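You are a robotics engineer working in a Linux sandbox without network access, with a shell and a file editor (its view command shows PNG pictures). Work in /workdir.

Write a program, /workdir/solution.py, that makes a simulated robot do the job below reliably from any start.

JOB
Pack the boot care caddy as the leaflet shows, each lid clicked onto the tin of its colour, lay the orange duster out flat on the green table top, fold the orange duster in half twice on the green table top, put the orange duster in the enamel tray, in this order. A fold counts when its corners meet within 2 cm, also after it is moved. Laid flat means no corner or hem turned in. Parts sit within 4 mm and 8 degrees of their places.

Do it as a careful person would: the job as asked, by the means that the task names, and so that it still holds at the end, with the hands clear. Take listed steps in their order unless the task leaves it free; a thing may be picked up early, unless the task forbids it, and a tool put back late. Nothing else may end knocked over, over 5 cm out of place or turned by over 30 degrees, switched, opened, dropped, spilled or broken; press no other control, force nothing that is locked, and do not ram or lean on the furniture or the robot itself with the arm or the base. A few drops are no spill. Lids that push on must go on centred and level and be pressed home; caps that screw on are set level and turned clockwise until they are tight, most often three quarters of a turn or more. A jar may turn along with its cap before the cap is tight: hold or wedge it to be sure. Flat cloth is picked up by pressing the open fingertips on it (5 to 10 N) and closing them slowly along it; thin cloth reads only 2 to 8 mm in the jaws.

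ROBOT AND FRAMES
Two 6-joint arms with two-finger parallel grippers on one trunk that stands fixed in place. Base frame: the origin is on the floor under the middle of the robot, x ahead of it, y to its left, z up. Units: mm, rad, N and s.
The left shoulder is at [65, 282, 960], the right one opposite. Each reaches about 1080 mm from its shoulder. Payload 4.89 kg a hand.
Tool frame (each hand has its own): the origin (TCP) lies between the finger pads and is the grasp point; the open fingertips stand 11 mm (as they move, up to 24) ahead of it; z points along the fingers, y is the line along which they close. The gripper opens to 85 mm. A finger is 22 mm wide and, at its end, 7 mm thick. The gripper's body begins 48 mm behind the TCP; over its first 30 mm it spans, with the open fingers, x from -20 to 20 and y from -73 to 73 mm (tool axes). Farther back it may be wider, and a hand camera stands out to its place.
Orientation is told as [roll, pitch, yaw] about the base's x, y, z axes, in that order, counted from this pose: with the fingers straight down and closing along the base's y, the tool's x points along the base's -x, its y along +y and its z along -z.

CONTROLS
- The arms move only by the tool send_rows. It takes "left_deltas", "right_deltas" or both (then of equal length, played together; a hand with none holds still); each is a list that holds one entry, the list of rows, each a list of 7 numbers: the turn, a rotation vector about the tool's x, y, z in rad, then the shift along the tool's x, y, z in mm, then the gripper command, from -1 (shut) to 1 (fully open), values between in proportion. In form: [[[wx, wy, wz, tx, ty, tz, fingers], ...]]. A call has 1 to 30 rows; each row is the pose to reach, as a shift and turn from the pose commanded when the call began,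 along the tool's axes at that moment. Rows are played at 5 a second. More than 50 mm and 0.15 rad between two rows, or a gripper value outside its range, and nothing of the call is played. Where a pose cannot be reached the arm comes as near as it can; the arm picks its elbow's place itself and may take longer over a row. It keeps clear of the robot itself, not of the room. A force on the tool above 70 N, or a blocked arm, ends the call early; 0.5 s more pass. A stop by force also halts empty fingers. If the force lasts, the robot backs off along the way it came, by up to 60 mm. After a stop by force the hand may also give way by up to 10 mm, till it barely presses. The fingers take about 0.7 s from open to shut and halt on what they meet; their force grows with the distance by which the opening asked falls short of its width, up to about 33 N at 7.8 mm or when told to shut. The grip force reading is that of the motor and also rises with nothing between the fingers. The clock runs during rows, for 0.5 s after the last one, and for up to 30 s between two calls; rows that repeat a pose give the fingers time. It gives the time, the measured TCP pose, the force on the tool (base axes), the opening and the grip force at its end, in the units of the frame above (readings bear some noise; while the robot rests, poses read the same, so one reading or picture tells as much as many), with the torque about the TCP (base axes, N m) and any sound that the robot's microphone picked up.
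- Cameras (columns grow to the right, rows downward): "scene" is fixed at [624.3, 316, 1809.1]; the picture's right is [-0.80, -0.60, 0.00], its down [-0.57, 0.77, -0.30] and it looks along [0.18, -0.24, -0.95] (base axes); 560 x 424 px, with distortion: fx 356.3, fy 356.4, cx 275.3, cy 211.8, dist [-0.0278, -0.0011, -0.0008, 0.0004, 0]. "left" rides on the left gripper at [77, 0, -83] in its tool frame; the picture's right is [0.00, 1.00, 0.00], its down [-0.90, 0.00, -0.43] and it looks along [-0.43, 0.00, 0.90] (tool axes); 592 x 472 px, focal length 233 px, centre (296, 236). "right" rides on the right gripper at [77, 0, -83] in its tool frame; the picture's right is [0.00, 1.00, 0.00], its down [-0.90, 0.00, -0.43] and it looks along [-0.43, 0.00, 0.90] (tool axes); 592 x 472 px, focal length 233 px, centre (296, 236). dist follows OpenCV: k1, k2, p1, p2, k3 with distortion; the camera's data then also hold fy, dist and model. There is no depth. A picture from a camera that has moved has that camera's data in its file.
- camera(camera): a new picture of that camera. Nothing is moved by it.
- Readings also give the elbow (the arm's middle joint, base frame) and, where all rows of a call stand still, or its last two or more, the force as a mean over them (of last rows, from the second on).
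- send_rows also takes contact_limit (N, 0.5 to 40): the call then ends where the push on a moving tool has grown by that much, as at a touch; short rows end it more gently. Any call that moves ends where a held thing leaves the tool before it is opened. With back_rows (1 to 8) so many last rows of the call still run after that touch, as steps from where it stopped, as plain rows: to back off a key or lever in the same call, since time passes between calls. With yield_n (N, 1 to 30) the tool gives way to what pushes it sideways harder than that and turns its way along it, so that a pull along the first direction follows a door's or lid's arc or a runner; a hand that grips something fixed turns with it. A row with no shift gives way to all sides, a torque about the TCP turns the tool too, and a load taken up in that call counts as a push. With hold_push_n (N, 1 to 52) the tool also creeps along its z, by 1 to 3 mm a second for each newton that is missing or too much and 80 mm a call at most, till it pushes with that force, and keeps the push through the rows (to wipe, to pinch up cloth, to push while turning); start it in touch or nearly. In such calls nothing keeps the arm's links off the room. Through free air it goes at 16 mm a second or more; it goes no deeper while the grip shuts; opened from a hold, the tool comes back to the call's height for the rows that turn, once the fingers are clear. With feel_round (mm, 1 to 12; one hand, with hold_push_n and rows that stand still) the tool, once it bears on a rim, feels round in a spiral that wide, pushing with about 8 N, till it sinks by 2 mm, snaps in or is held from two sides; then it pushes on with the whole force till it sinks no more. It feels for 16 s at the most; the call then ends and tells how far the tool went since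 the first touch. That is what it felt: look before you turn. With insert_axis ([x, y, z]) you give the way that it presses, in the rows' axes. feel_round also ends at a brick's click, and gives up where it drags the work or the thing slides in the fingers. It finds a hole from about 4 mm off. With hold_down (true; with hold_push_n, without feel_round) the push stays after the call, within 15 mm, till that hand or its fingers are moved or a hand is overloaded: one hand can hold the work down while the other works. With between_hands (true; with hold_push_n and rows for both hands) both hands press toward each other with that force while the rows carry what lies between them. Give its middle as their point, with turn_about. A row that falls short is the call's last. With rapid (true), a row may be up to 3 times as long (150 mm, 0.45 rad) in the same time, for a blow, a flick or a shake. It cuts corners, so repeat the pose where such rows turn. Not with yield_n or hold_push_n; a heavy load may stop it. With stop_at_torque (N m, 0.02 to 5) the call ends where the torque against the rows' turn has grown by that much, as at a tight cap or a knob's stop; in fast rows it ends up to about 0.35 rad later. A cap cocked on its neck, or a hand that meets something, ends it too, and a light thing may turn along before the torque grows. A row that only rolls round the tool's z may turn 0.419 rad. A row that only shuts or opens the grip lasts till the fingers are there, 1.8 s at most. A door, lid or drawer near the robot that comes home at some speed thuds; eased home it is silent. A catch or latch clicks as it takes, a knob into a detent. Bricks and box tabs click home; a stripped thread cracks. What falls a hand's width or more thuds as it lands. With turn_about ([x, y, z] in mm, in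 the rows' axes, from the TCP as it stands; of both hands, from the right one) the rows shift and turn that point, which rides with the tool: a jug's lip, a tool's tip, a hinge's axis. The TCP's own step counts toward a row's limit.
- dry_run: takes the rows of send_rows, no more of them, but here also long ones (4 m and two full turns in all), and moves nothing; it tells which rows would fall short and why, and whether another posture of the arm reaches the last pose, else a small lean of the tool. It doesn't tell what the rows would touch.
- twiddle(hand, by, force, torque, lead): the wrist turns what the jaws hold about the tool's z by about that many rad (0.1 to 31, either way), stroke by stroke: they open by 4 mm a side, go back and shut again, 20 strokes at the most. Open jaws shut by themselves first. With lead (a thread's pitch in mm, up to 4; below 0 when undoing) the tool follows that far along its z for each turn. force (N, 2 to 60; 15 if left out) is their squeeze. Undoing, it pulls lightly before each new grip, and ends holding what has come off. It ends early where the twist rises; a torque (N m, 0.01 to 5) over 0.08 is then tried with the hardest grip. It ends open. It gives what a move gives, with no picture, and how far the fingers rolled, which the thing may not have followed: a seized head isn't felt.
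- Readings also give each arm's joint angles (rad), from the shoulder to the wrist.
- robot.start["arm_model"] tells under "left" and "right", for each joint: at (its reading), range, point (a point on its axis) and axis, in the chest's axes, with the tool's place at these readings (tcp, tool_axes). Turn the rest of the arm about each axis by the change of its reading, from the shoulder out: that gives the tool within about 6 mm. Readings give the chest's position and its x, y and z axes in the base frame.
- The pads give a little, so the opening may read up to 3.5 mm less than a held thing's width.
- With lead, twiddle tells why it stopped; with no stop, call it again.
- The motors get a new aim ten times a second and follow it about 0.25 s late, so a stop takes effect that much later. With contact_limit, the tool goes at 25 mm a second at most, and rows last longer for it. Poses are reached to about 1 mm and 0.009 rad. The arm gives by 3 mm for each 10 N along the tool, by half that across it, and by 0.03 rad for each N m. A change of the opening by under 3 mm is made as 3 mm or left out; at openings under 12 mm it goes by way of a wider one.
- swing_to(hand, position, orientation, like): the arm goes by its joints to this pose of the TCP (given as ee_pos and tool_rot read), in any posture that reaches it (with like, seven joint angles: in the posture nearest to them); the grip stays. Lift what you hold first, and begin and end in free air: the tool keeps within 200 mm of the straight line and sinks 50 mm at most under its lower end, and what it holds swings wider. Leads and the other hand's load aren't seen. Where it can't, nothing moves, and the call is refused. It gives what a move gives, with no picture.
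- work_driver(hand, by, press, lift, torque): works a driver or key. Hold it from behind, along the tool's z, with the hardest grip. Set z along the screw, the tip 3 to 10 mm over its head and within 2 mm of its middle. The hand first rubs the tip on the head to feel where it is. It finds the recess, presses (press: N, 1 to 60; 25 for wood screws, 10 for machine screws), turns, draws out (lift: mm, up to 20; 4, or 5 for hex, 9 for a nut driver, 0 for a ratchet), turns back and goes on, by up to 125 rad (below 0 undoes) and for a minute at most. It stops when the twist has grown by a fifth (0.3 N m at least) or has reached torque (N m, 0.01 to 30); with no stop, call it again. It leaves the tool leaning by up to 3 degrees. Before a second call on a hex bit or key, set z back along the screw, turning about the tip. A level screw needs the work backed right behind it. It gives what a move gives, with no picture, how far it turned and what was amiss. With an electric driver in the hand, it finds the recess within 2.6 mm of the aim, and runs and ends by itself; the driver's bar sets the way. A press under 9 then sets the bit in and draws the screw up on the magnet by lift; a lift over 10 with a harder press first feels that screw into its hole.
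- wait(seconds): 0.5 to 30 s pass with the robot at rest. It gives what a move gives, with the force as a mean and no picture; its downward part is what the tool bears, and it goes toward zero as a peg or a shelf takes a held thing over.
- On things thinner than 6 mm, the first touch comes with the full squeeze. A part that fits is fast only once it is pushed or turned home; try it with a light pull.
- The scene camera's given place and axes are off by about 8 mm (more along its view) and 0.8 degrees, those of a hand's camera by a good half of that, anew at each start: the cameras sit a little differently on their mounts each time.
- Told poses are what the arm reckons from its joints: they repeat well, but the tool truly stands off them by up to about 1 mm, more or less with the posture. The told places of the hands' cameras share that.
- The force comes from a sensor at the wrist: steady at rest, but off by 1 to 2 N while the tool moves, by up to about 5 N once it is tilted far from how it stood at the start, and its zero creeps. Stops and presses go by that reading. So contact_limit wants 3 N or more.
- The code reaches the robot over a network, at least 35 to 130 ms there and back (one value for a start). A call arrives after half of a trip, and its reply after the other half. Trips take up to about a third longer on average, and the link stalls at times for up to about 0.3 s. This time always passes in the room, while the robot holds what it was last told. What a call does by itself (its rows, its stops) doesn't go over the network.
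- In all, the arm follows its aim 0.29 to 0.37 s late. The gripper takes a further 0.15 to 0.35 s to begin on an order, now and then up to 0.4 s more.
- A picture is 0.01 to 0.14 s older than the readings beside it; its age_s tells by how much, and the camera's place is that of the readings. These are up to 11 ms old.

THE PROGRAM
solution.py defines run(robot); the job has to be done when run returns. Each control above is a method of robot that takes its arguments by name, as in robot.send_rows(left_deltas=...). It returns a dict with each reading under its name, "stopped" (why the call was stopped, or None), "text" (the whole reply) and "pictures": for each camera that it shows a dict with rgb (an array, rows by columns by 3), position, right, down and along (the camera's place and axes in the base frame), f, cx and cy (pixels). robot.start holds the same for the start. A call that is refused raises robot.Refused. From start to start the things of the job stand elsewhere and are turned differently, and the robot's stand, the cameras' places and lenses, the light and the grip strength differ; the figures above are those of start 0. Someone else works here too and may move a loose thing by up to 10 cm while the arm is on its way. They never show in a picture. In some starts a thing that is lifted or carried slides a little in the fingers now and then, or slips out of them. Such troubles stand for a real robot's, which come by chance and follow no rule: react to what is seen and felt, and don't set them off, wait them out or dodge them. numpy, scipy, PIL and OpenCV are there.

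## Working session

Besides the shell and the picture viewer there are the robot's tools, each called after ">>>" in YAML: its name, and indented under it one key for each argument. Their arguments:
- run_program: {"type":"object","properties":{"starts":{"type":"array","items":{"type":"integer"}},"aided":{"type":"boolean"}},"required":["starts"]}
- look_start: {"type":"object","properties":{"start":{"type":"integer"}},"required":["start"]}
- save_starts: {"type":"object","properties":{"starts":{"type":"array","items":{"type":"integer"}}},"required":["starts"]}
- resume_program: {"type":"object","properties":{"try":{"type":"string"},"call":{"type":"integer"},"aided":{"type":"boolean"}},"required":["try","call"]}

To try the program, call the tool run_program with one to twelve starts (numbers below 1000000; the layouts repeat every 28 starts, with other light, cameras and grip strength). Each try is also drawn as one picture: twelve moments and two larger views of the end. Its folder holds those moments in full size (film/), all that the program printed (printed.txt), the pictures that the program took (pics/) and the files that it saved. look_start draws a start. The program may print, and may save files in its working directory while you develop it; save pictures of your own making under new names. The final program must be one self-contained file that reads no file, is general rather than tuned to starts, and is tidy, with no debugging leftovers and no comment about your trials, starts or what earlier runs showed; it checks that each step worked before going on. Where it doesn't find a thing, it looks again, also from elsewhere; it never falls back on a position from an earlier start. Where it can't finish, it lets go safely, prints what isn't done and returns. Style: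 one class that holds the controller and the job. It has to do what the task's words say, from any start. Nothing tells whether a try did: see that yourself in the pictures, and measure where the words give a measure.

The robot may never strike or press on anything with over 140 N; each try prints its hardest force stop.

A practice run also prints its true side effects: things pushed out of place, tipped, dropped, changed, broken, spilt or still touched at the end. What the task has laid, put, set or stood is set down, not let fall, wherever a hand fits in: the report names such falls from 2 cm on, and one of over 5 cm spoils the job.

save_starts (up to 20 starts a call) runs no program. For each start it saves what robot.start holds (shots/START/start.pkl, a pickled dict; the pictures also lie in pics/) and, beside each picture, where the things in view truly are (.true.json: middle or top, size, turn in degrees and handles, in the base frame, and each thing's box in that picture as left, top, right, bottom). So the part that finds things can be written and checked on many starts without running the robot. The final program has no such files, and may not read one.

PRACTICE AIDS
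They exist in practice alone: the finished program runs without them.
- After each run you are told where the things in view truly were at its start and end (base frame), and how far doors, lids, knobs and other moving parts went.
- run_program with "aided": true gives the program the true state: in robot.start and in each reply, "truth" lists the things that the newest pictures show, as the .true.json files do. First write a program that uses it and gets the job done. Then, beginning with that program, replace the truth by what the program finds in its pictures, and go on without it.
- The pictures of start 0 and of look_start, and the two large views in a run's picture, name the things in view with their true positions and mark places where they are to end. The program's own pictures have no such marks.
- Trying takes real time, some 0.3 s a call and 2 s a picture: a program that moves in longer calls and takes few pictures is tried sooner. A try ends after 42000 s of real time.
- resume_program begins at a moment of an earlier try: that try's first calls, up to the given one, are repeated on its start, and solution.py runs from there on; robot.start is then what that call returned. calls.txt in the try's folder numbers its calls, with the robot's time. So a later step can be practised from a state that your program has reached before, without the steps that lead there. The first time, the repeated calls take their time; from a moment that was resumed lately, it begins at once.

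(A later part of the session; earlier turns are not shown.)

```bash
cd /workdir && ls && wc -l src/*.py && cat build.sh && cat src/a_head.py src/b_motion.py
```

```text
__pycache__
build.sh
dev
mont.py
pics
runs
shots
solution.py
src
start0
v
  179 src/a_head.py
  155 src/b_motion.py
  256 src/c_vision.py
  162 src/d_survey.py
  229 src/e_caddy.py
  135 src/f_cloth.py
   16 src/y_run.py
   74 src/z_debug.py
 1206 total
#!/bin/bash
cd /workdir
if [ "$1" = final ]; then cat src/[a-y]_*.py | grep -v '#DBG' > solution.py; else cat src/[a-z]_*.py > solution.py; fi
python3 -m py_compile solution.py && wc -l solution.py
"""Packs the boot care caddy, then flattens and folds the duster and lays it in the tray."""
import itertools
from types import SimpleNamespace

import cv2
import numpy as np
from scipy import ndimage
from scipy.optimize import least_squares
from scipy.spatial.transform import Rotation

TABLE, TABLE_DEPTH = 740.0, 520.0
UP = np.array([0.0, 0.0, 1.0])
DOWNWARD = np.diag([-1.0, 1.0, -1.0])
SIDE = {"left": 1, "right": -1}
LENS = np.array([77.0, 0.0, -83.0])

# Half length, half width and height of each shape, whose frame sits in the middle of its foot.
SIZE = {"caddy": (125, 58, 26), "tin": (25, 25, 34), "lid": (28.5, 28.5, 12),
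        "brush": (48, 14, 34), "bottle": (14, 14, 75)}
# Where the foot of each part belongs in the caddy's frame, in the order of the leaflet.
SEATS = {"black tin": (-92, 22, 12), "red tin": (-24, 22, 12), "green tin": (44, 22, 12),
         "black lid": (-92, 22, 38), "red lid": (-24, 22, 38), "green lid": (44, 22, 38),
         "black brush": (-62, -35, 12), "yellow brush": (62, -35, 12), "oil bottle": (103, 22, 12)}
# Height of the fingertips over the foot of a part when it is gripped.
GRIP_HEIGHT = {"tin": 18, "lid": 2, "brush": 19, "bottle": 27}
CADDY = "wooden caddy"
# The bottle's outline as radius and height, from its foot to the top of its cap.
BOTTLE = np.array([(0, 0.9), (14, 0.9), (14, 15.3), (14, 44), (13.8, 51), (8.8, 62.5), (8.8, 73.6), (0, 73.6)])


def unit(v):
    return v / np.maximum(np.linalg.norm(v, axis=-1, keepdims=True), 1e-9)


def turn(vector):
    return Rotation.from_rotvec(vector).as_matrix()


def spin(angle):
    return turn(angle * UP)


def wrap(angle):
    return (angle + np.pi) % (2 * np.pi) - np.pi


def heading(v):
    return np.arctan2(v[1], v[0])


def ramp(x, low, high):
    return np.clip((x - low) / (high - low), 0, 1)


def at(xy, z):
    return np.array([xy[0], xy[1], z], float)


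def shape_of(name):
    return name.split()[-1]


def circle(radius, z, count, centre=(0, 0)):
    """Points on a level circle, with their tangents."""
    angles = (np.arange(count) + 0.5) * 2 * np.pi / count
    out = np.stack([np.cos(angles), np.sin(angles), 0 * angles], 1)
    return at(centre, z) + radius * out, np.cross(UP, out)


def stretch(a, b, count):
    """Points along a straight edge, short of its ends, with their tangents."""
    a, b = np.asarray(a, float), np.asarray(b, float)
    share = (np.arange(count)[:, None] + 1) / (count + 1)
    return a + share * (b - a), np.tile(unit(b - a), (count, 1))


def rectangle(half_x, half_y, z, gap, centre=(0, 0)):
    """The four sides of a level rectangle, counter-clockwise."""
    corners = [at(centre, z) + (sx * half_x, sy * half_y, 0) for sx, sy in ((-1, -1), (1, -1), (1, 1), (-1, 1))]
    return [stretch(a, b, max(4, int(np.linalg.norm(b - a) / gap)))
            for a, b in zip(corners, corners[1:] + corners[:1])]


def distance_to(shape, points):
    """Signed distance from points, given in a shape's frame, to its bounding solid."""
    half_x, half_y, height = SIZE[shape]
    if half_x == half_y:
        radius = np.interp(points[..., 2], *BOTTLE[4:7].T[::-1]) if shape == "bottle" else half_x
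        sides = [np.hypot(points[..., 0], points[..., 1]) - radius]
    else:
        sides = [abs(points[..., 0]) - half_x, abs(points[..., 1]) - half_y]
    sides = np.stack(sides + [abs(points[..., 2] - height / 2) - height / 2])
    return np.linalg.norm(np.maximum(sides, 0), axis=0) + np.minimum(sides.max(0), 0)


def outline(name, eye):
    """Edges of a thing as seen from eye: points, tangents and whether they brighten outward."""
    shape, edges = shape_of(name), []
    if shape == "lid":
        edges = [(*circle(16.75, 12, 36), 1), (*circle(20.3, 12, 36), -1)]
    elif shape == "tin":
        far = np.linalg.norm(eye) > 170
        edges = [(*circle(24.6, 34, 48), -1)] + [(*circle(22.15, 34, 48), 1)] * int(far and name != "green tin")
    elif name == "black brush":
        edges = [(*side, 0) for side in rectangle(46.7, 13.2, 33.8, 4) for _ in range(3 if side[1][0, 1] else 1)]
    elif shape == "brush":
        for top, low in zip(rectangle(47.5, 13.7, 33.3, 4), rectangle(47.7, 14, 20, 4)):
            facing = np.cross(top[1][0], UP) @ (eye - top[0][0]) > 0
            side = top if not facing else (low[0][::2], low[1][::2])
            edges += [(*side, 0)] * (3 if side[1][0, 1] else 1)
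    elif shape == "caddy":
        for top, low in zip(rectangle(125.2, 58.2, 26, 6), rectangle(125, 58, 0, 12)):
            facing = np.cross(top[1][0], UP) @ (eye - top[0][0]) > 0
            edges += [(*top, 0)] + [(*low, 0)] * int(facing)
        for part, seat in SEATS.items():
            if shape_of(part) == "brush":
                edges += [(*side, 0) for side in rectangle(48.8, 14.85, 26, 6, seat)]
            elif shape_of(part) != "lid":
                radius = SIZE[shape_of(part)][0] * 1.012 + 0.35
                edges += [(*circle(radius, 26, int(radius * 1.2), seat), 0)]
    else:
        rim, tangents = circle(1, 0, 28)
        facing = []
        for (r0, z0), (r1, z1) in zip(BOTTLE, BOTTLE[1:]):
            facing.append((z1 - z0) * (rim @ eye - r0) - (r1 - r0) * (eye[2] - z0) > 0)
            limb = (r0 + (r1 - r0) * (eye[2] - z0) / (z1 - z0)) / np.hypot(*eye[:2]) if z1 > z0 else 2
            for side in (-1, 1) if abs(limb) < 1 else ():
                out = spin(heading(eye) + side * np.arccos(limb))[:, 0]
                edges += [(*stretch(r0 * out + z0 * UP, r1 * out + z1 * UP, int((z1 - z0) / 3)), 0)]
        for (r, z), below, above in zip(BOTTLE[1:], facing, facing[1:]):
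            shown = (below != above) | (below & (z in BOTTLE[[2, 3, 5], 1]))
            edges += [((r * rim + z * UP)[shown], tangents[shown], 0)]
    points, tangents = (np.concatenate([edge[k] for edge in edges]) for k in (0, 1))
    return points, tangents, np.concatenate([np.full(len(edge[0]), edge[2]) for edge in edges])


def fingertip(width):
    """How far the fingertips stand ahead of the TCP at this opening."""
    return np.sqrt(57.0 ** 2 - (width / 2 - 5) ** 2) - 31.9


def hand_hulls(width):
    """Corners of convex pieces that together cover the gripper, in the tool frame."""
    tip, half = fingertip(width), width / 2
    pieces = [[(11, half, tip), (11, half + 7, tip), (11, half, tip - 38), (11, half + 11, tip - 33)],
              [(14, half + 2, tip - 38), (14, half + 24, tip - 33), (20, half, tip - 46),
               (20, 8, -58), (14, half + 30, tip - 52), (14, max(half + 31, 50), -62)]]
    hulls = [np.array([(sx * x, side * y, z) for x, y, z in piece for sx in (-1, 1)], float)
             for piece in pieces for side in (-1, 1)]
    return hulls + [np.array(list(itertools.product((-30, 30), (-36, 36), (-70, -54))), float)]


def tool_axes(yaw, pitch=0.0):
    """Fingers down, the camera's side facing away from yaw; pitch leans the fingertips toward yaw."""
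    return spin(yaw) @ turn((0, -pitch, 0)) @ DOWNWARD


def split(axes):
    """The level rotation vector and the yaw that make up a tool's orientation."""
    sideways = np.cross(-UP, axes[:, 2])
    lean = unit(sideways) * np.arctan2(np.linalg.norm(sideways), -axes[2, 2])
    return lean, heading(-(turn(-lean) @ axes)[:, 0])


def compose(outer, inner):
    return outer[0] + outer[1] @ inner[0], outer[1] @ inner[1]


def invert(pose):
    return -pose[0] @ pose[1], pose[1].T


def raised(pose, by):
    return pose[0] + by * UP, pose[1]


class Job:
    """The controller and the job."""

    def __init__(self, robot):
        self.robot = robot
        self.state = dict(robot.start)
        self.opening = {hand: 85.0 for hand in SIDE}
        self.table_colour, self.mount, self.calibrated = {}, {}, set()
        self.heard = []
        self.things, self.packed = {}, []
        self.table = None
        self.packer = "left"

    # ---------------------------------------------------------------- moving

    def pose(self, hand):
        axes = Rotation.from_euler("xyz", self.state[hand + "_tool_rot"]).as_matrix() @ DOWNWARD
        return np.array(self.state[hand + "_ee_pos"], float), axes

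    def width(self, hand):
        return float(np.clip(self.state[hand + "_width"], 0, 85))

    def force(self, hand):
        return np.array(self.state[hand + "_contact_force"], float)

    def shoulder(self, hand):
        return np.array(self.state["chest position"]) + (60, 420 * SIDE[hand], 0)

    def posture(self, hand, pose):
        """The stretch from shoulder to wrist, the arm's heading and the wrist's roll for a tool pose."""
        position, axes = pose
        x, y, z = position - 242 * axes[:, 2] - self.shoulder(hand)
        radius = np.sqrt(max(x * x + y * y - 133.5 ** 2, 1))
        bearing = np.arctan2(y, x) + SIDE[hand] * np.arctan2(133.5, radius)
        cos, sin = np.cos(bearing), np.sin(bearing)
        link = axes.T @ (-sin, cos, 0)
        link = np.array([-link[1], link[0], 0]) / max(np.hypot(link[0], link[1]), 1e-6)
        offset = 100 * axes @ link
        reach = np.hypot(radius - offset[0] * cos - offset[1] * sin, z - offset[2])
        return reach, bearing, np.arctan2(link[1], -link[0])

    def reaches(self, hand, pose, margin=0):
        reach, _, roll = self.posture(hand, pose)
        return 170 < reach < 811 - margin and abs(roll) < 2.75

    def limbs(self, hand, pose):
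        """Balls that cover the forearm, wrist and hand at a tool pose, as centres and radii."""
        position, axes = pose
        bearing = spin(self.posture(hand, pose)[1])
        inward = -SIDE[hand] * bearing[:, 1]
        link = unit(np.cross(axes[:, 2], bearing[:, 1])) * np.sign(-axes[2, 2])
        third = position - 242 * axes[:, 2]
        second = third - 100 * link
        first = second - 127 * inward
        span = first - self.shoulder(hand)
        length = min(np.linalg.norm(span), 816)
        along = (length ** 2 + 425 ** 2 - 392 ** 2) / (2 * length)
        elbow = (self.shoulder(hand) + along * unit(span)
                 + np.sqrt(max(425 ** 2 - along ** 2, 0)) * np.cross(unit(span), bearing[:, 1]))
        pieces = [(elbow, first, 46), (first - 20 * inward, second, 48), (second - 20 * link, third, 48),
                  (third - 20 * axes[:, 2], position - 80 * axes[:, 2], 48),
                  (position + axes @ (0, -35, -40), position + axes @ (0, 35, -40), 25),
                  (position + axes @ (40, 0, -110), position + axes @ LENS, 32)]
        return (np.concatenate([np.linspace(a, b, 8) for a, b, _ in pieces]),
                np.repeat([radius for *_, radius in pieces], 8))

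    def gap(self, poses):
        """The room between the two arms at these tool poses."""
        (left, left_radii), (right, right_radii) = (self.limbs(hand, poses[hand]) for hand in SIDE)
        return (np.linalg.norm(left[:, None] - right, axis=-1) - left_radii[:, None] - right_radii).min()

    def path(self, hand, start, goal, step=45.0):
        """Poses from start to goal, turning the way round that the wrist allows."""
        (lean0, yaw0), (lean1, yaw1) = split(start[1]), split(goal[1])
        (_, bearing0, roll0), (_, bearing1, roll1) = self.posture(hand, start), self.posture(hand, goal)
        likely = wrap(bearing1 - bearing0) - (roll1 - roll0)
        swing = likely + wrap(yaw1 - yaw0 - likely)
        count = int(max(np.linalg.norm(goal[0] - start[0]) / step,
                        np.hypot(swing, np.linalg.norm(lean1 - lean0)) / 0.135)) + 1
        poses = []
        for share in np.arange(1, count + 1) / count:
            position = start[0] + share * (goal[0] - start[0])
            axes = turn(lean0 + share * (lean1 - lean0)) @ tool_axes(yaw0 + share * swing)
            poses.append((position, axes))
        return poses

    def within_reach(self, hand, pose):
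        """The pose, drawn toward the shoulder as far as the arm needs."""
        inward = unit((self.shoulder(hand) - pose[0]) * (1, 1, 0))
        for _ in range(3):
            pose = pose[0] + inward * max(self.posture(hand, pose)[0] - 812, 0), pose[1]
        return pose

    def play(self, tracks, **options):
        """Plays each hand's list of (position, axes, opening); tells why it stopped early, if it did."""
        count = max(map(len, tracks.values()))
        tracks = {hand: track + track[-1:] * (count - len(track)) for hand, track in tracks.items()}
        origins = {hand: self.pose(hand) for hand in tracks}
        for first in range(0, count, 30):
            deltas = {}
            for hand, track in tracks.items():
                rows, (origin, frame) = track[first:first + 30], origins[hand]
                deltas[hand + "_deltas"] = [[[*Rotation.from_matrix(frame.T @ axes).as_rotvec().tolist(),
                                              *((position - origin) @ frame).tolist(), 2 * opening / 85 - 1]
                                             for position, axes, opening in rows]]
                origins[hand], self.opening[hand] = rows[-1][:2], rows[-1][2]
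            self.state.update(self.robot.send_rows(**deltas, **options))
            self.heard += [line for line in self.state["text"].splitlines() if line.startswith("heard")]
            if self.state["stopped"]:
                break
        return self.state["stopped"]

    def route(self, hand, goals, step=45.0):
        poses = [self.pose(hand)]
        for goal in goals:
            poses += self.path(hand, poses[-1], goal, step)
        rows = poses[:1]
        for pose in poses[1:]:
            rows += self.path(hand, rows[-1], self.within_reach(hand, pose), 49.0)
        return rows[1:]

    def move(self, hand, *goals, opening=None, step=45.0, settle=0, **options):
        opening = self.opening[hand] if opening is None else float(opening)
        track = [(*pose, opening) for pose in self.route(hand, goals, step)]
        return self.play({hand: track + track[-1:] * settle}, **options)

    def grip(self, hand, opening, rows=2):
        return self.play({hand: [(*self.pose(hand), float(opening))] * rows})

    def travel(self, hand, goal, height, **options):
        """Goes to a pose with the TCP no lower than height while it moves sideways."""
        here = self.pose(hand)
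        goals = [raised(here, height - here[0][2])] if here[0][2] < height - 2 else []
        goals += [raised(goal, height - goal[0][2])] if goal[0][2] < height - 2 else []
        return self.move(hand, *goals, goal, **options)

    def press(self, hand, force, rows, **options):
        """Pushes straight down with this force."""
        position, axes = self.pose(hand)
        return self.play({hand: [(position, axes, self.opening[hand])] * rows},
                         hold_push_n=force, insert_axis=(-UP @ axes).tolist(), **options)

    def park(self, hand):
        """Takes a hand out of the way, high up in front of its own shoulder."""
        height = max(self.pose(hand)[0][2], TABLE + 290)
        self.travel(hand, (at(self.shoulder(hand) + (400, 0, 0), height), tool_axes(0)), height - 60)

    def room(self, pose, opening, things):
        """How much room the hand has at a pose, from these things and from the leaflets behind the table."""
        hulls = hand_hulls(opening)
        local = np.concatenate([((hull[:, None] + hull) / 2)[np.triu_indices(len(hull))] for hull in hulls] + [[LENS]])
        points = pose[0] + local @ pose[1].T
        girth = np.where(np.arange(len(points)) == len(points) - 1, 30, 0)
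        gaps = [self.table.back - 35 + 0.25 * (points[:, 2] - TABLE) - points @ self.table.axes[:, 1]]
        gaps += [distance_to(shape_of(name), (points - position) @ axes) for name, (position, axes) in things.items()
                 if np.linalg.norm(position[:2] - pose[0][:2]) < 130 + SIZE[shape_of(name)][0]]
        return (np.min(gaps, 0) - girth).min()
```

```bash
cd /workdir && cat src/c_vision.py src/d_survey.py
```

```text
    # ---------------------------------------------------------------- pictures

    def prepare(self, camera, picture):
        """Turns a picture into a view, with its colours measured against the green of the table."""
        rgb = cv2.GaussianBlur(np.asarray(picture["rgb"], np.float32), (0, 0), 0.7) + 8
        sample = rgb[::3, ::3].reshape(-1, 3)
        red, blue = (np.log(sample[:, k] / sample[:, 1]) for k in (0, 2))
        green = (red + blue < -0.2) & (red < -0.06) & (blue < 0.03) & (sample[:, 1] > 50)
        if green.sum() > 300:
            self.table_colour[camera] = np.median(sample[green], 0)
        image = (rgb / self.table_colour.get(camera, (120, 150, 125))).astype(np.float32)
        log = np.log(image)
        view = SimpleNamespace(
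            camera=camera, image=image, lens=picture,
            tone=np.dstack([log[..., 0] - log[..., 1], log[..., 2] - log[..., 1], log[..., 1]]),
            slopes=[cv2.Sobel(image, cv2.CV_32F, 1 - k, k, scale=1 / 8) for k in (0, 1)],
            hands={hand: (*self.pose(hand), self.width(hand)) for hand in SIDE})
        self.aim(view)
        return view

    def camera_pose(self, view, mount):
        axes = np.array([view.lens[key] for key in ("right", "down", "along")], float).T
        return np.array(view.lens["position"], float) + axes @ mount[:3], axes @ turn(mount[3:])

    def aim(self, view):
        """Places a view's camera by what is known of its mount, and masks its own gripper."""
        view.eye, view.axes = self.camera_pose(view, self.mount.get(view.camera, np.zeros(6)))
        hidden = np.zeros(view.image.shape[:2], np.uint8)
        if view.camera in SIDE:
            position, axes, width = view.hands[view.camera]
            for hull in hand_hulls(width):
                pixels = self.project(view, position + hull @ axes.T)
                cv2.fillConvexPoly(hidden, cv2.convexHull(pixels.round().astype(np.int32)), 1)
            margin = 9 if view.camera in self.calibrated else 25
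            hidden = cv2.dilate(hidden, cv2.getStructuringElement(cv2.MORPH_ELLIPSE, (margin, margin)))
        hidden[:2] = hidden[-2:] = hidden[:, :2] = hidden[:, -2:] = 1
        view.free = 1 - hidden.astype(np.float32)

    def project(self, view, points, camera=None):
        eye, axes = camera or (view.eye, view.axes)
        local = (points - eye) @ axes
        depth = np.maximum(local[..., 2], 5)
        x, y = np.clip(local[..., 0] / depth, -9, 9), np.clip(local[..., 1] / depth, -9, 9)
        lens = view.lens
        if "dist" in lens:
            k1, k2, p1, p2, k3 = lens["dist"]
            r = np.minimum(x * x + y * y, 2)
            gain = 1 + r * (k1 + r * (k2 + r * k3))
            x, y = (x * gain + 2 * p1 * x * y + p2 * (r + 2 * x * x),
                    y * gain + 2 * p2 * x * y + p1 * (r + 2 * y * y))
        return np.stack([lens["cx"] + lens["f"] * x, lens["cy"] + lens.get("fy", lens["f"]) * y], -1) - 0.5

    @staticmethod
    def sample(image, pixels):
        grid = pixels.reshape(-1, pixels.shape[-2], 2).astype(np.float32)
        values = cv2.remap(image, grid, None, cv2.INTER_LINEAR)
        return values.reshape(pixels.shape[:-1] + image.shape[2:])

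    @staticmethod
    def grid(centre, reach, step):
        """Level places around a centre, indexed by x and then y."""
        offsets = np.arange(-int(reach / step), int(reach / step) + 1) * step
        return np.stack(np.meshgrid(centre[0] + offsets, centre[1] + offsets, indexing="ij"), -1)

    def plan_view(self, view, places, z, image=None):
        """What a view shows at these places on the level z, and where it shows anything."""
        pixels = self.project(view, np.dstack([places, np.full(places.shape[:2], z)]))
        return self.sample(view.tone if image is None else image, pixels), self.sample(view.free, pixels) > 0.99

    @staticmethod
    def likeness(tone, colour):
        """From 0 to 1, how well tones fit a named colour."""
        red, blue, light = tone[..., 0], tone[..., 1], tone[..., 2]
        tests = {
            "table": lambda: ramp(red, 0.11, 0.05) * ramp(red, -0.25, -0.15) * ramp(abs(blue), 0.16, 0.09),
            "green": lambda: ramp(red, 0.07, 0.0),
            "red": lambda: ramp(red, 0.22, 0.3) * ramp(blue, -0.06, 0.03),
            "black": lambda: (ramp(red, 0.04, 0.09) * ramp(blue, 0.03, 0.08) * ramp(red - blue, 0.2, 0.1)
                              * ramp(light, 0.15, 0.0)),
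            "yellow": lambda: ramp(red, 0.08, 0.14) * ramp(red, 0.5, 0.4) * ramp(light, -0.15, 0.0)
                              * ramp(red - blue + 0.5 * light, 0.2, 0.28) * ramp(red - blue, 0.06, 0.12),
            "pale": lambda: ramp(red, 0.04, 0.09) * ramp(red, 0.42, 0.32) * ramp(light, 0.02, 0.12),
            "orange": lambda: ramp(red, 0.25, 0.38) * ramp(blue, 0.08, -0.02),
            "brown": lambda: ramp(red, 0.3, 0.45) * ramp(light, 0.1, -0.1),
            "white": lambda: ramp(red, 0.05, 0.1) * ramp(blue, -0.02, 0.05) * ramp(light, -0.05, 0.1)}
        return tests[colour]()

    # ---------------------------------------------------------------- fitting shapes to edges

    def in_sight(self, view, points, others):
        """Which points lie in the picture, with neither the gripper nor one of the others before them."""
        shown = self.sample(view.free, self.project(view, points)) > 0.99
        rays = points + unit(view.eye - points) * np.arange(4, 100, 4)[:, None, None]
        for name, (position, axes) in others.items():
            shown &= distance_to(shape_of(name), (rays - position) @ axes).min(0) > 1.5
        return shown

    def contrast(self, view, pixels, normals, signs):
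        """Strength of the picture's edge across the normals."""
        slope = sum(self.sample(view.slopes[k], pixels) * normals[:, k, None] for k in (0, 1))
        return np.where(signs == 0, np.linalg.norm(slope, axis=-1), 1.7 * signs * slope[..., 2])

    def fit(self, view, name, pose, freedoms, others=None, slight=()):
        """Fits a thing's pose to a view. A freedom is a shift and turn, searched that far either way;
        the slight ones are only refined."""
        position, axes = pose
        searched, freedoms = len(freedoms), np.array([*freedoms, *slight], float)
        for reach in (None, None, 3.0, 2.0, 2.0):
            local, tangents, signs = outline(name, (view.eye - position) @ axes)
            shown = self.in_sight(view, position + local @ axes.T, others or {})
            if shown.sum() < (35 if name == CADDY else 14):
                return None
            local, tangents, signs = local[shown], tangents[shown], signs[shown]
            arms = local @ axes.T
            pixels = self.project(view, position + arms)
            along = unit(self.project(view, position + arms + tangents @ axes.T) - pixels)
            normals = np.stack([-along[:, 1], along[:, 0]], 1)
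            motions = np.array([freedom[:3] + np.cross(freedom[3:], arms) for freedom in freedoms])
            if reach is None:
                trials = np.array(list(itertools.product(np.linspace(-1, 1, 9), repeat=searched)))
                moved = self.project(view, position + arms + np.tensordot(trials, motions[:searched], 1))
                merit = np.sqrt(ramp(self.contrast(view, moved, normals, signs), 0.02, 0.3)).mean(1)
                change = trials[np.argmax(merit - 0.004 * (trials ** 2).sum(1))] @ freedoms[:searched]
                freedoms = freedoms / 2.5
            else:
                steps = np.arange(-reach - 0.5, reach + 0.75, 0.5)
                profile = self.contrast(view, pixels + steps[:, None, None] * normals, normals, signs)
                peak = (profile[1:-1] >= profile[:-2]) & (profile[1:-1] > profile[2:])
                best = 1 + np.argmax(peak * profile[1:-1] * np.exp(-(steps[1:-1, None] / reach) ** 2), 0)
                before, top, after = (profile[best + k, np.arange(len(best))] for k in (-1, 0, 1))
                offsets = steps[best] + np.clip(0.25 * (after - before) / (2 * top - before - after + 1e-9), -1, 1)
                trust = ramp(top, 0.025, 0.12) * peak.any(0)
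                rates = np.sum((self.project(view, position + arms + motions) - pixels) * normals, -1).T
                amounts = np.zeros(len(freedoms))
                for _ in range(6):
                    weights = trust / (1 + ((offsets - rates @ amounts) / 0.6) ** 2)
                    amounts = np.linalg.solve(rates.T * weights @ rates + 0.02 * np.eye(len(amounts)),
                                              rates.T * weights @ offsets)
                change = amounts @ freedoms
            position, axes = position + change[:3], turn(change[3:]) @ axes
        errors = abs(offsets - rates @ amounts)
        agree = ramp(top, 0.025, 0.06) * peak.any(0) * ramp(errors, 1.6, 0.8)
        return SimpleNamespace(pose=(position, axes), support=agree.mean(), shown=shown.mean(), view=view,
                               local=local, normals=normals, pixels=pixels + offsets[:, None] * normals,
                               trust=trust, error=np.mean(np.minimum(errors, 2) * trust + 1 - trust))

    @staticmethod
    def level_freedoms(shape, reach):
        half_x, half_y, _ = SIZE[shape]
        freedoms = [(reach, 0, 0, 0, 0, 0), (0, reach, 0, 0, 0, 0)]
        return freedoms + [(0, 0, 0, 0, 0, reach / half_x)] * (half_x != half_y)

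    def colour_match(self, view, name, pose, others):
        """How well the colours where a thing is thought to be are its own."""
        colour, shape = name.split()
        eye = (view.eye - pose[0]) @ pose[1]
        if shape == "caddy":
            patches = [("orange", stretch((-120, -12, 26), (120, -12, 26), 20)[0])]
        elif shape == "lid":
            patches = [(colour, np.concatenate([circle(radius, 12, 12)[0] for radius in (6, 12, 25)]))]
        elif shape == "tin":
            patches = [(colour.replace("green", "pale"), np.concatenate([circle(r, 34, 12)[0] for r in (7, 16)]))]
        elif shape == "brush":
            patches = [(colour, np.concatenate([side[0] for side in rectangle(42, 7, 34, 7)]))]
        else:
            near = [spin(heading(eye) + angle)[:, 0] for angle in np.linspace(-0.8, 0.8, 7)]
            patches = [("black", circle(5, 75, 8)[0]), ("brown", 12.5 * np.array(near) + 54 * UP)]
        matches = []
        for colour, local in patches:
            points = pose[0] + local @ pose[1].T
            shown = self.in_sight(view, points, others)
            tones = self.sample(view.tone, self.project(view, points))
            matches.append(self.likeness(tones, colour)[shown].mean() if shown.any() else 0)
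        return min(matches)

    # ---------------------------------------------------------------- finding things

    @staticmethod
    def peaks(score, floor, count, spacing):
        spots = np.argwhere((score == ndimage.maximum_filter(score, spacing)) & (score > floor))
        return sorted(map(tuple, spots), key=lambda spot: -score[spot])[:count]

    def guess_rings(self, view, shape, centre, reach):
        """Likely places of the white ring of a lid or the bright rim of a tin."""
        radius, step = {"lid": 19.0, "tin": 23.7}[shape], 1.5
        places = self.grid(centre, reach, step)
        blue, shown = self.plan_view(view, places, TABLE + SIZE[shape][2], np.ascontiguousarray(view.image[..., 2]))
        blue[~shown] = np.nan
        ridges = []
        for out in circle(1, 0, 20)[0]:
            inner, ring, outer = (np.roll(blue, tuple(np.round(-out[:2] * (radius + k) / step).astype(int)), (0, 1))
                                  for k in (-4.5, 0, 4.5))
            ridges.append(np.nan_to_num(ramp(ring - np.maximum(inner, outer), 0, 0.15), nan=0.25))
        score = cv2.GaussianBlur(np.mean(ridges, 0), (0, 0), 0.6)
        return [(score[spot], at(places[spot], TABLE), 0.0) for spot in self.peaks(score, 0.4, 8, 21)]

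    def guess_blocks(self, view, name, centre, reach):
        """Likely places and headings of a thing whose top is all of one colour."""
        colour, shape = name.split()
        half_x, half_y, height = SIZE[shape]
        step, border = (5, 25) if shape == "caddy" else (3, 12)
        places = self.grid(centre, reach, step)
        tone, shown = self.plan_view(view, places, TABLE + height)
        inside = self.likeness(tone, {"wooden": "orange", "green": "pale"}.get(colour, colour))
        around = self.likeness(tone, "table") / 2 + (1 - inside) / 2
        inside, around = (np.where(shown, layer, 0.35).astype(np.float32) for layer in (inside, around))
        offsets = self.grid((0, 0), np.hypot(half_x, half_y) + border, step)
        offsets = np.dstack([offsets, np.full(offsets.shape[:2], height / 2)])
        yaws, scores = np.arange(0, np.pi, np.pi / (1 if half_x == half_y else 24)), []
        for yaw in yaws:
            beyond = distance_to(shape, offsets @ spin(yaw))
            core, rim = beyond < 0, (beyond > 2) & (beyond < border)
            scores.append(cv2.filter2D(inside, -1, core / core.sum()) * cv2.filter2D(around, -1, rim / rim.sum()))
        score, best = np.max(scores, 0), np.argmax(scores, 0)
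        return [(score[spot], at(places[spot], TABLE), yaws[best[spot]]) for spot in self.peaks(score, 0.28, 4, 11)]

    def guess_bottles(self, view, centre, reach):
        """Likely places of the bottle: a small black cap over a brown shoulder."""
        places = self.grid(centre, reach, 2)
        cap, shoulder, body = (self.plan_view(view, places, TABLE + z)[0] for z in (70, 52, 25))
        black, brown = self.likeness(cap, "black"), self.likeness(shoulder, "brown")
        score = ((cv2.blur(black, (7, 7)) - 0.7 * cv2.blur(black, (19, 19))) * np.sqrt(abs(cv2.blur(brown, (13, 13))))
                 * (1 - cv2.blur(self.likeness(body, "table"), (9, 9))))
        return [(score[spot], at(places[spot], TABLE), 0.0) for spot in self.peaks(score, 0.04, 5, 11)]

    def detect(self, view, names, centre, reach):
        """Looks in a view for these things standing on the table; gives the fit of each one found."""
        found, rings = {}, {}
        for name in sorted(names, key=lambda name: ("caddy", "lid", "tin", "brush", "bottle").index(shape_of(name))):
            shape = shape_of(name)
            others = {other: pose for other, pose in self.things.items() if other not in names}
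            others.update({other: fit.pose for other, fit in found.items()})
            if shape == "bottle":
                guesses = self.guess_bottles(view, centre, reach)
            elif shape in ("caddy", "brush") or name == "green tin":
                guesses = self.guess_blocks(view, name, centre, reach)
            else:
                guesses = rings[shape] = rings.get(shape) or self.guess_rings(view, shape, centre, reach)
            best = 0.55
            for (_, place, yaw), flip in itertools.product(guesses, (0, np.pi) if shape == "caddy" else (0,)):
                pose = (place, spin(yaw + flip))
                if not self.on_table(place, -10):
                    continue
                if shape != "caddy" and (self.colour_match(view, name, pose, others) < 0.1 * (shape != "bottle") or any(
                        distance_to(shape_of(other), (place + 6 * UP - position) @ axes) < 5
                        for other, (position, axes) in others.items())):
                    continue
                freedoms = self.level_freedoms(shape, {"caddy": 16, "brush": 10, "bottle": 8}.get(shape, 4))
                fit = self.fit(view, name, pose, freedoms, others)
                if fit:
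                    match = self.colour_match(view, name, fit.pose, others)
                    fit.merit = fit.support * min(1, match + 0.3) * min(1, fit.shown + 0.5)
                    if match > 0.35 and fit.merit > best:
                        best, found[name] = fit.merit, fit
        return found

    # ---------------------------------------------------------------- looking round

    def look(self, camera):
        return self.prepare(camera, self.robot.camera(camera=camera)["pictures"][camera])

    def look_at(self, hand, target, distance, twist=0.0, opening=None):
        """Takes a picture of a place from above, with the hand twisted so far from the arm's heading."""
        bearing = self.posture(hand, (target, tool_axes(0)))[1]
        outward = spin(bearing)[:, 1]
        for lean in np.radians(np.arange(0, 60, 4)):
            axes = turn(-lean * outward) @ tool_axes(bearing + twist)
            pose = target - axes @ (distance * np.array([-0.17, 0, 0.985]) + LENS), axes
            pose = raised(pose, max(TABLE + 135 - pose[0][2], 0))
            if self.reaches(hand, pose, 5):
                break
        while self.table and self.room(pose, 85, {}) < 25:
            pose = pose[0] - 10 * self.table.axes[:, 1], pose[1]
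        self.travel(hand, pose, TABLE + 135, opening=opening, settle=2)
        return self.look(hand)

    def bare_table(self, views, places):
        """Where any of the views shows the green of the table."""
        bare = np.zeros(places.shape[:2], bool)
        for view in views:
            tone, shown = self.plan_view(view, places, TABLE)
            green = shown & (self.likeness(tone, "table") > 0.8)
            bare |= ndimage.binary_opening(green, iterations=2)
        return bare

    def map_table(self, views):
        """Finds the table top as a rectangle, its second axis pointing to the back, where the caddy stands."""
        places = self.grid((700, 0), 900, 5)
        labels, count = ndimage.label(ndimage.binary_closing(self.bare_table(views, places), iterations=2))
        if not count:
            return
        spots = places[labels == 1 + np.argmax(np.bincount(labels.ravel())[1:])]
        _, (first, second), degrees = cv2.minAreaRect(spots.astype(np.float32))
        axes = spin(np.radians(degrees + 90 * (second > first)))
        middle = np.median(spots, 0)
        behind = self.things[CADDY][0][:2] - middle if CADDY in self.things else middle
        axes = axes @ spin(np.pi * (behind @ axes[:2, 1] < 0))
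        low, high = np.percentile(spots @ axes[:2, :2], (0.05, 99.95), axis=0)
        if CADDY in self.things:
            low[1] = np.percentile(spots @ axes[:2, 1], 0.7)
            high[1] = low[1] + TABLE_DEPTH
        self.table = SimpleNamespace(axes=axes, low=low, high=high, back=high[1])

    def on_table(self, place, margin=0):
        if self.table is None:
            return True
        local = (place @ self.table.axes)[:2]
        return bool(np.all(local > self.table.low - margin) and np.all(local < self.table.high + margin))

    def calibrate(self, hand, sightings):
        """Finds how a hand's camera sits on its mount from things that it saw from several sides."""
        groups = []
        for name, fit in sightings:
            group = next((g for g in groups if g[0] == name and np.linalg.norm(g[1][0].pose[0] - fit.pose[0]) < 22
                          and (name != CADDY or g[1][0].pose[1][:, 0] @ fit.pose[1][:, 0] > 0.99)), None)
            if group:
                group[1].append(fit)
            else:
                groups.append((name, [fit]))

        def misfit(values):
            errors = [values[:3] / 20, values[3:6] / 0.04]
            for (name, fits), (dx, dy, yaw) in zip(groups, values[6:].reshape(-1, 3)):
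                errors.append([0.01 * yaw])
                for fit in fits:
                    axes = spin(yaw) @ fits[0].pose[1] if name == CADDY else fit.pose[1]
                    points = fits[0].pose[0] + (dx, dy, 0) + fit.local @ axes.T
                    pixels = self.project(fit.view, points, self.camera_pose(fit.view, values[:6]))
                    errors.append(fit.trust * np.sum((pixels - fit.pixels) * fit.normals, 1))
            return np.concatenate(errors)

        start = np.concatenate([self.mount.get(hand, np.zeros(6)), np.zeros(3 * len(groups))])
        for scale in (2.0, 0.4):
            start = least_squares(misfit, start, loss="cauchy", f_scale=scale, x_scale="jac", max_nfev=15).x
        self.mount[hand] = start[:6]

    def find_caddy(self, views):
        """Goes to look at the likeliest places of the caddy until it is seen well."""
        guesses = [guess for view in views for guess in self.guess_blocks(view, CADDY, (700, 0), 700)
                   if self.on_table(guess[1])]
        places = [guess[1] for guess in sorted(guesses, key=lambda guess: -guess[0])]
        tried = []
        for place in places[:6] + self.table_spots():
            if any(np.linalg.norm(place - other) < 90 for other in tried):
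                continue
            tried.append(place)
            hand = "left" if place[1] > 0 else "right"
            view = self.look_at(hand, place, 290, opening=85)
            fits = []
            for depth in (0, -7, 7, -14, 14, -21, 21):
                self.mount[hand] = np.array([0, 0, depth, 0, 0, 0], float)
                self.aim(view)
                fits += [(fit, self.mount[hand]) for fit in self.detect(view, [CADDY], place, 300).values()]
                if fits and fits[-1][0].merit > 0.9:
                    break
            fit, self.mount[hand] = max(fits, key=lambda pair: pair[0].merit, default=(None, np.zeros(6)))
            self.aim(view)
            if fit and fit.merit > 0.68:
                self.things[CADDY] = fit.pose
                return view
        return None

    def table_spots(self):
        """Places from which the table within the arms' reach can be searched."""
        spots = [at((x, y), TABLE) for y in range(-600, 700, 200) for x in range(350, 1000, 200)]
        return [spot for spot in spots if self.on_table(spot, 30)]

    def survey(self):
        """Finds the table, the caddy and its parts, and calibrates the camera of the hand that packs."""
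        views = [self.prepare(camera, picture) for camera, picture in self.state["pictures"].items()]
        self.map_table(views)
        first = self.find_caddy(views)
        if first is None:
            return False
        hand = self.packer = "left" if self.things[CADDY][0][1] > 0 else "right"
        self.park("right" if hand == "left" else "left")
        views.append(first)
        self.map_table(views)
        along, backward = self.table.axes[:, 0], self.table.axes[:, 1]
        caddy = self.things[CADDY][0]
        front = caddy + backward * (self.table.low[1] + 150 - caddy @ backward)
        inward = along * np.sign((self.table.low[0] + self.table.high[0]) / 2 - caddy @ along)
        for shift, twist in ((0, 1.4), (230, 0.0), (100, -1.4)):
            views.append(self.look_at(hand, front + shift * inward, 270, twist))
        self.map_table(views)
        own = [view for view in views if view.camera == hand]
        for _ in range(2):
            sightings = []
            for view in own:
                self.aim(view)
                sightings += self.detect(view, [CADDY, *SEATS], front + 100 * inward + 80 * backward, 400).items()
            self.calibrate(hand, [(name, fit) for name, fit in sightings
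                                  if shape_of(name) in ("caddy", "lid", "tin") and fit.merit > 0.65])
            self.calibrated.add(hand)
        for name, fit in sorted(sightings, key=lambda sighting: sighting[1].merit * sighting[1].shown):
            self.things[name] = fit.pose
        for name in SEATS:
            if name not in self.things:
                self.search(name)
        return True

    def update(self, view, centre, reach, wanted):
        """Brings the places of the loose parts up to date from a view; tells whether it shows the wanted one."""
        found = self.detect(view, [name for name in SEATS if name not in self.packed], centre, reach)
        for name, fit in found.items():
            if fit.shown > 0.7 if name == wanted else fit.shown > 0.9 and fit.merit > 0.75:
                self.things[name] = fit.pose
        return wanted in found and found[wanted].shown > 0.7

    def search(self, name):
        """Looks over the table for a part, beginning where it or the caddy was last seen."""
        last = self.things.pop(name, self.things[CADDY])[0]
        spots = sorted(self.table_spots(), key=lambda spot: np.linalg.norm(spot - last))
        for spot in [at(last, TABLE)] + spots[:8]:
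            if self.update(self.look_at(self.packer, spot, 270, opening=85), spot, 300, name):
                return True
        return False
```

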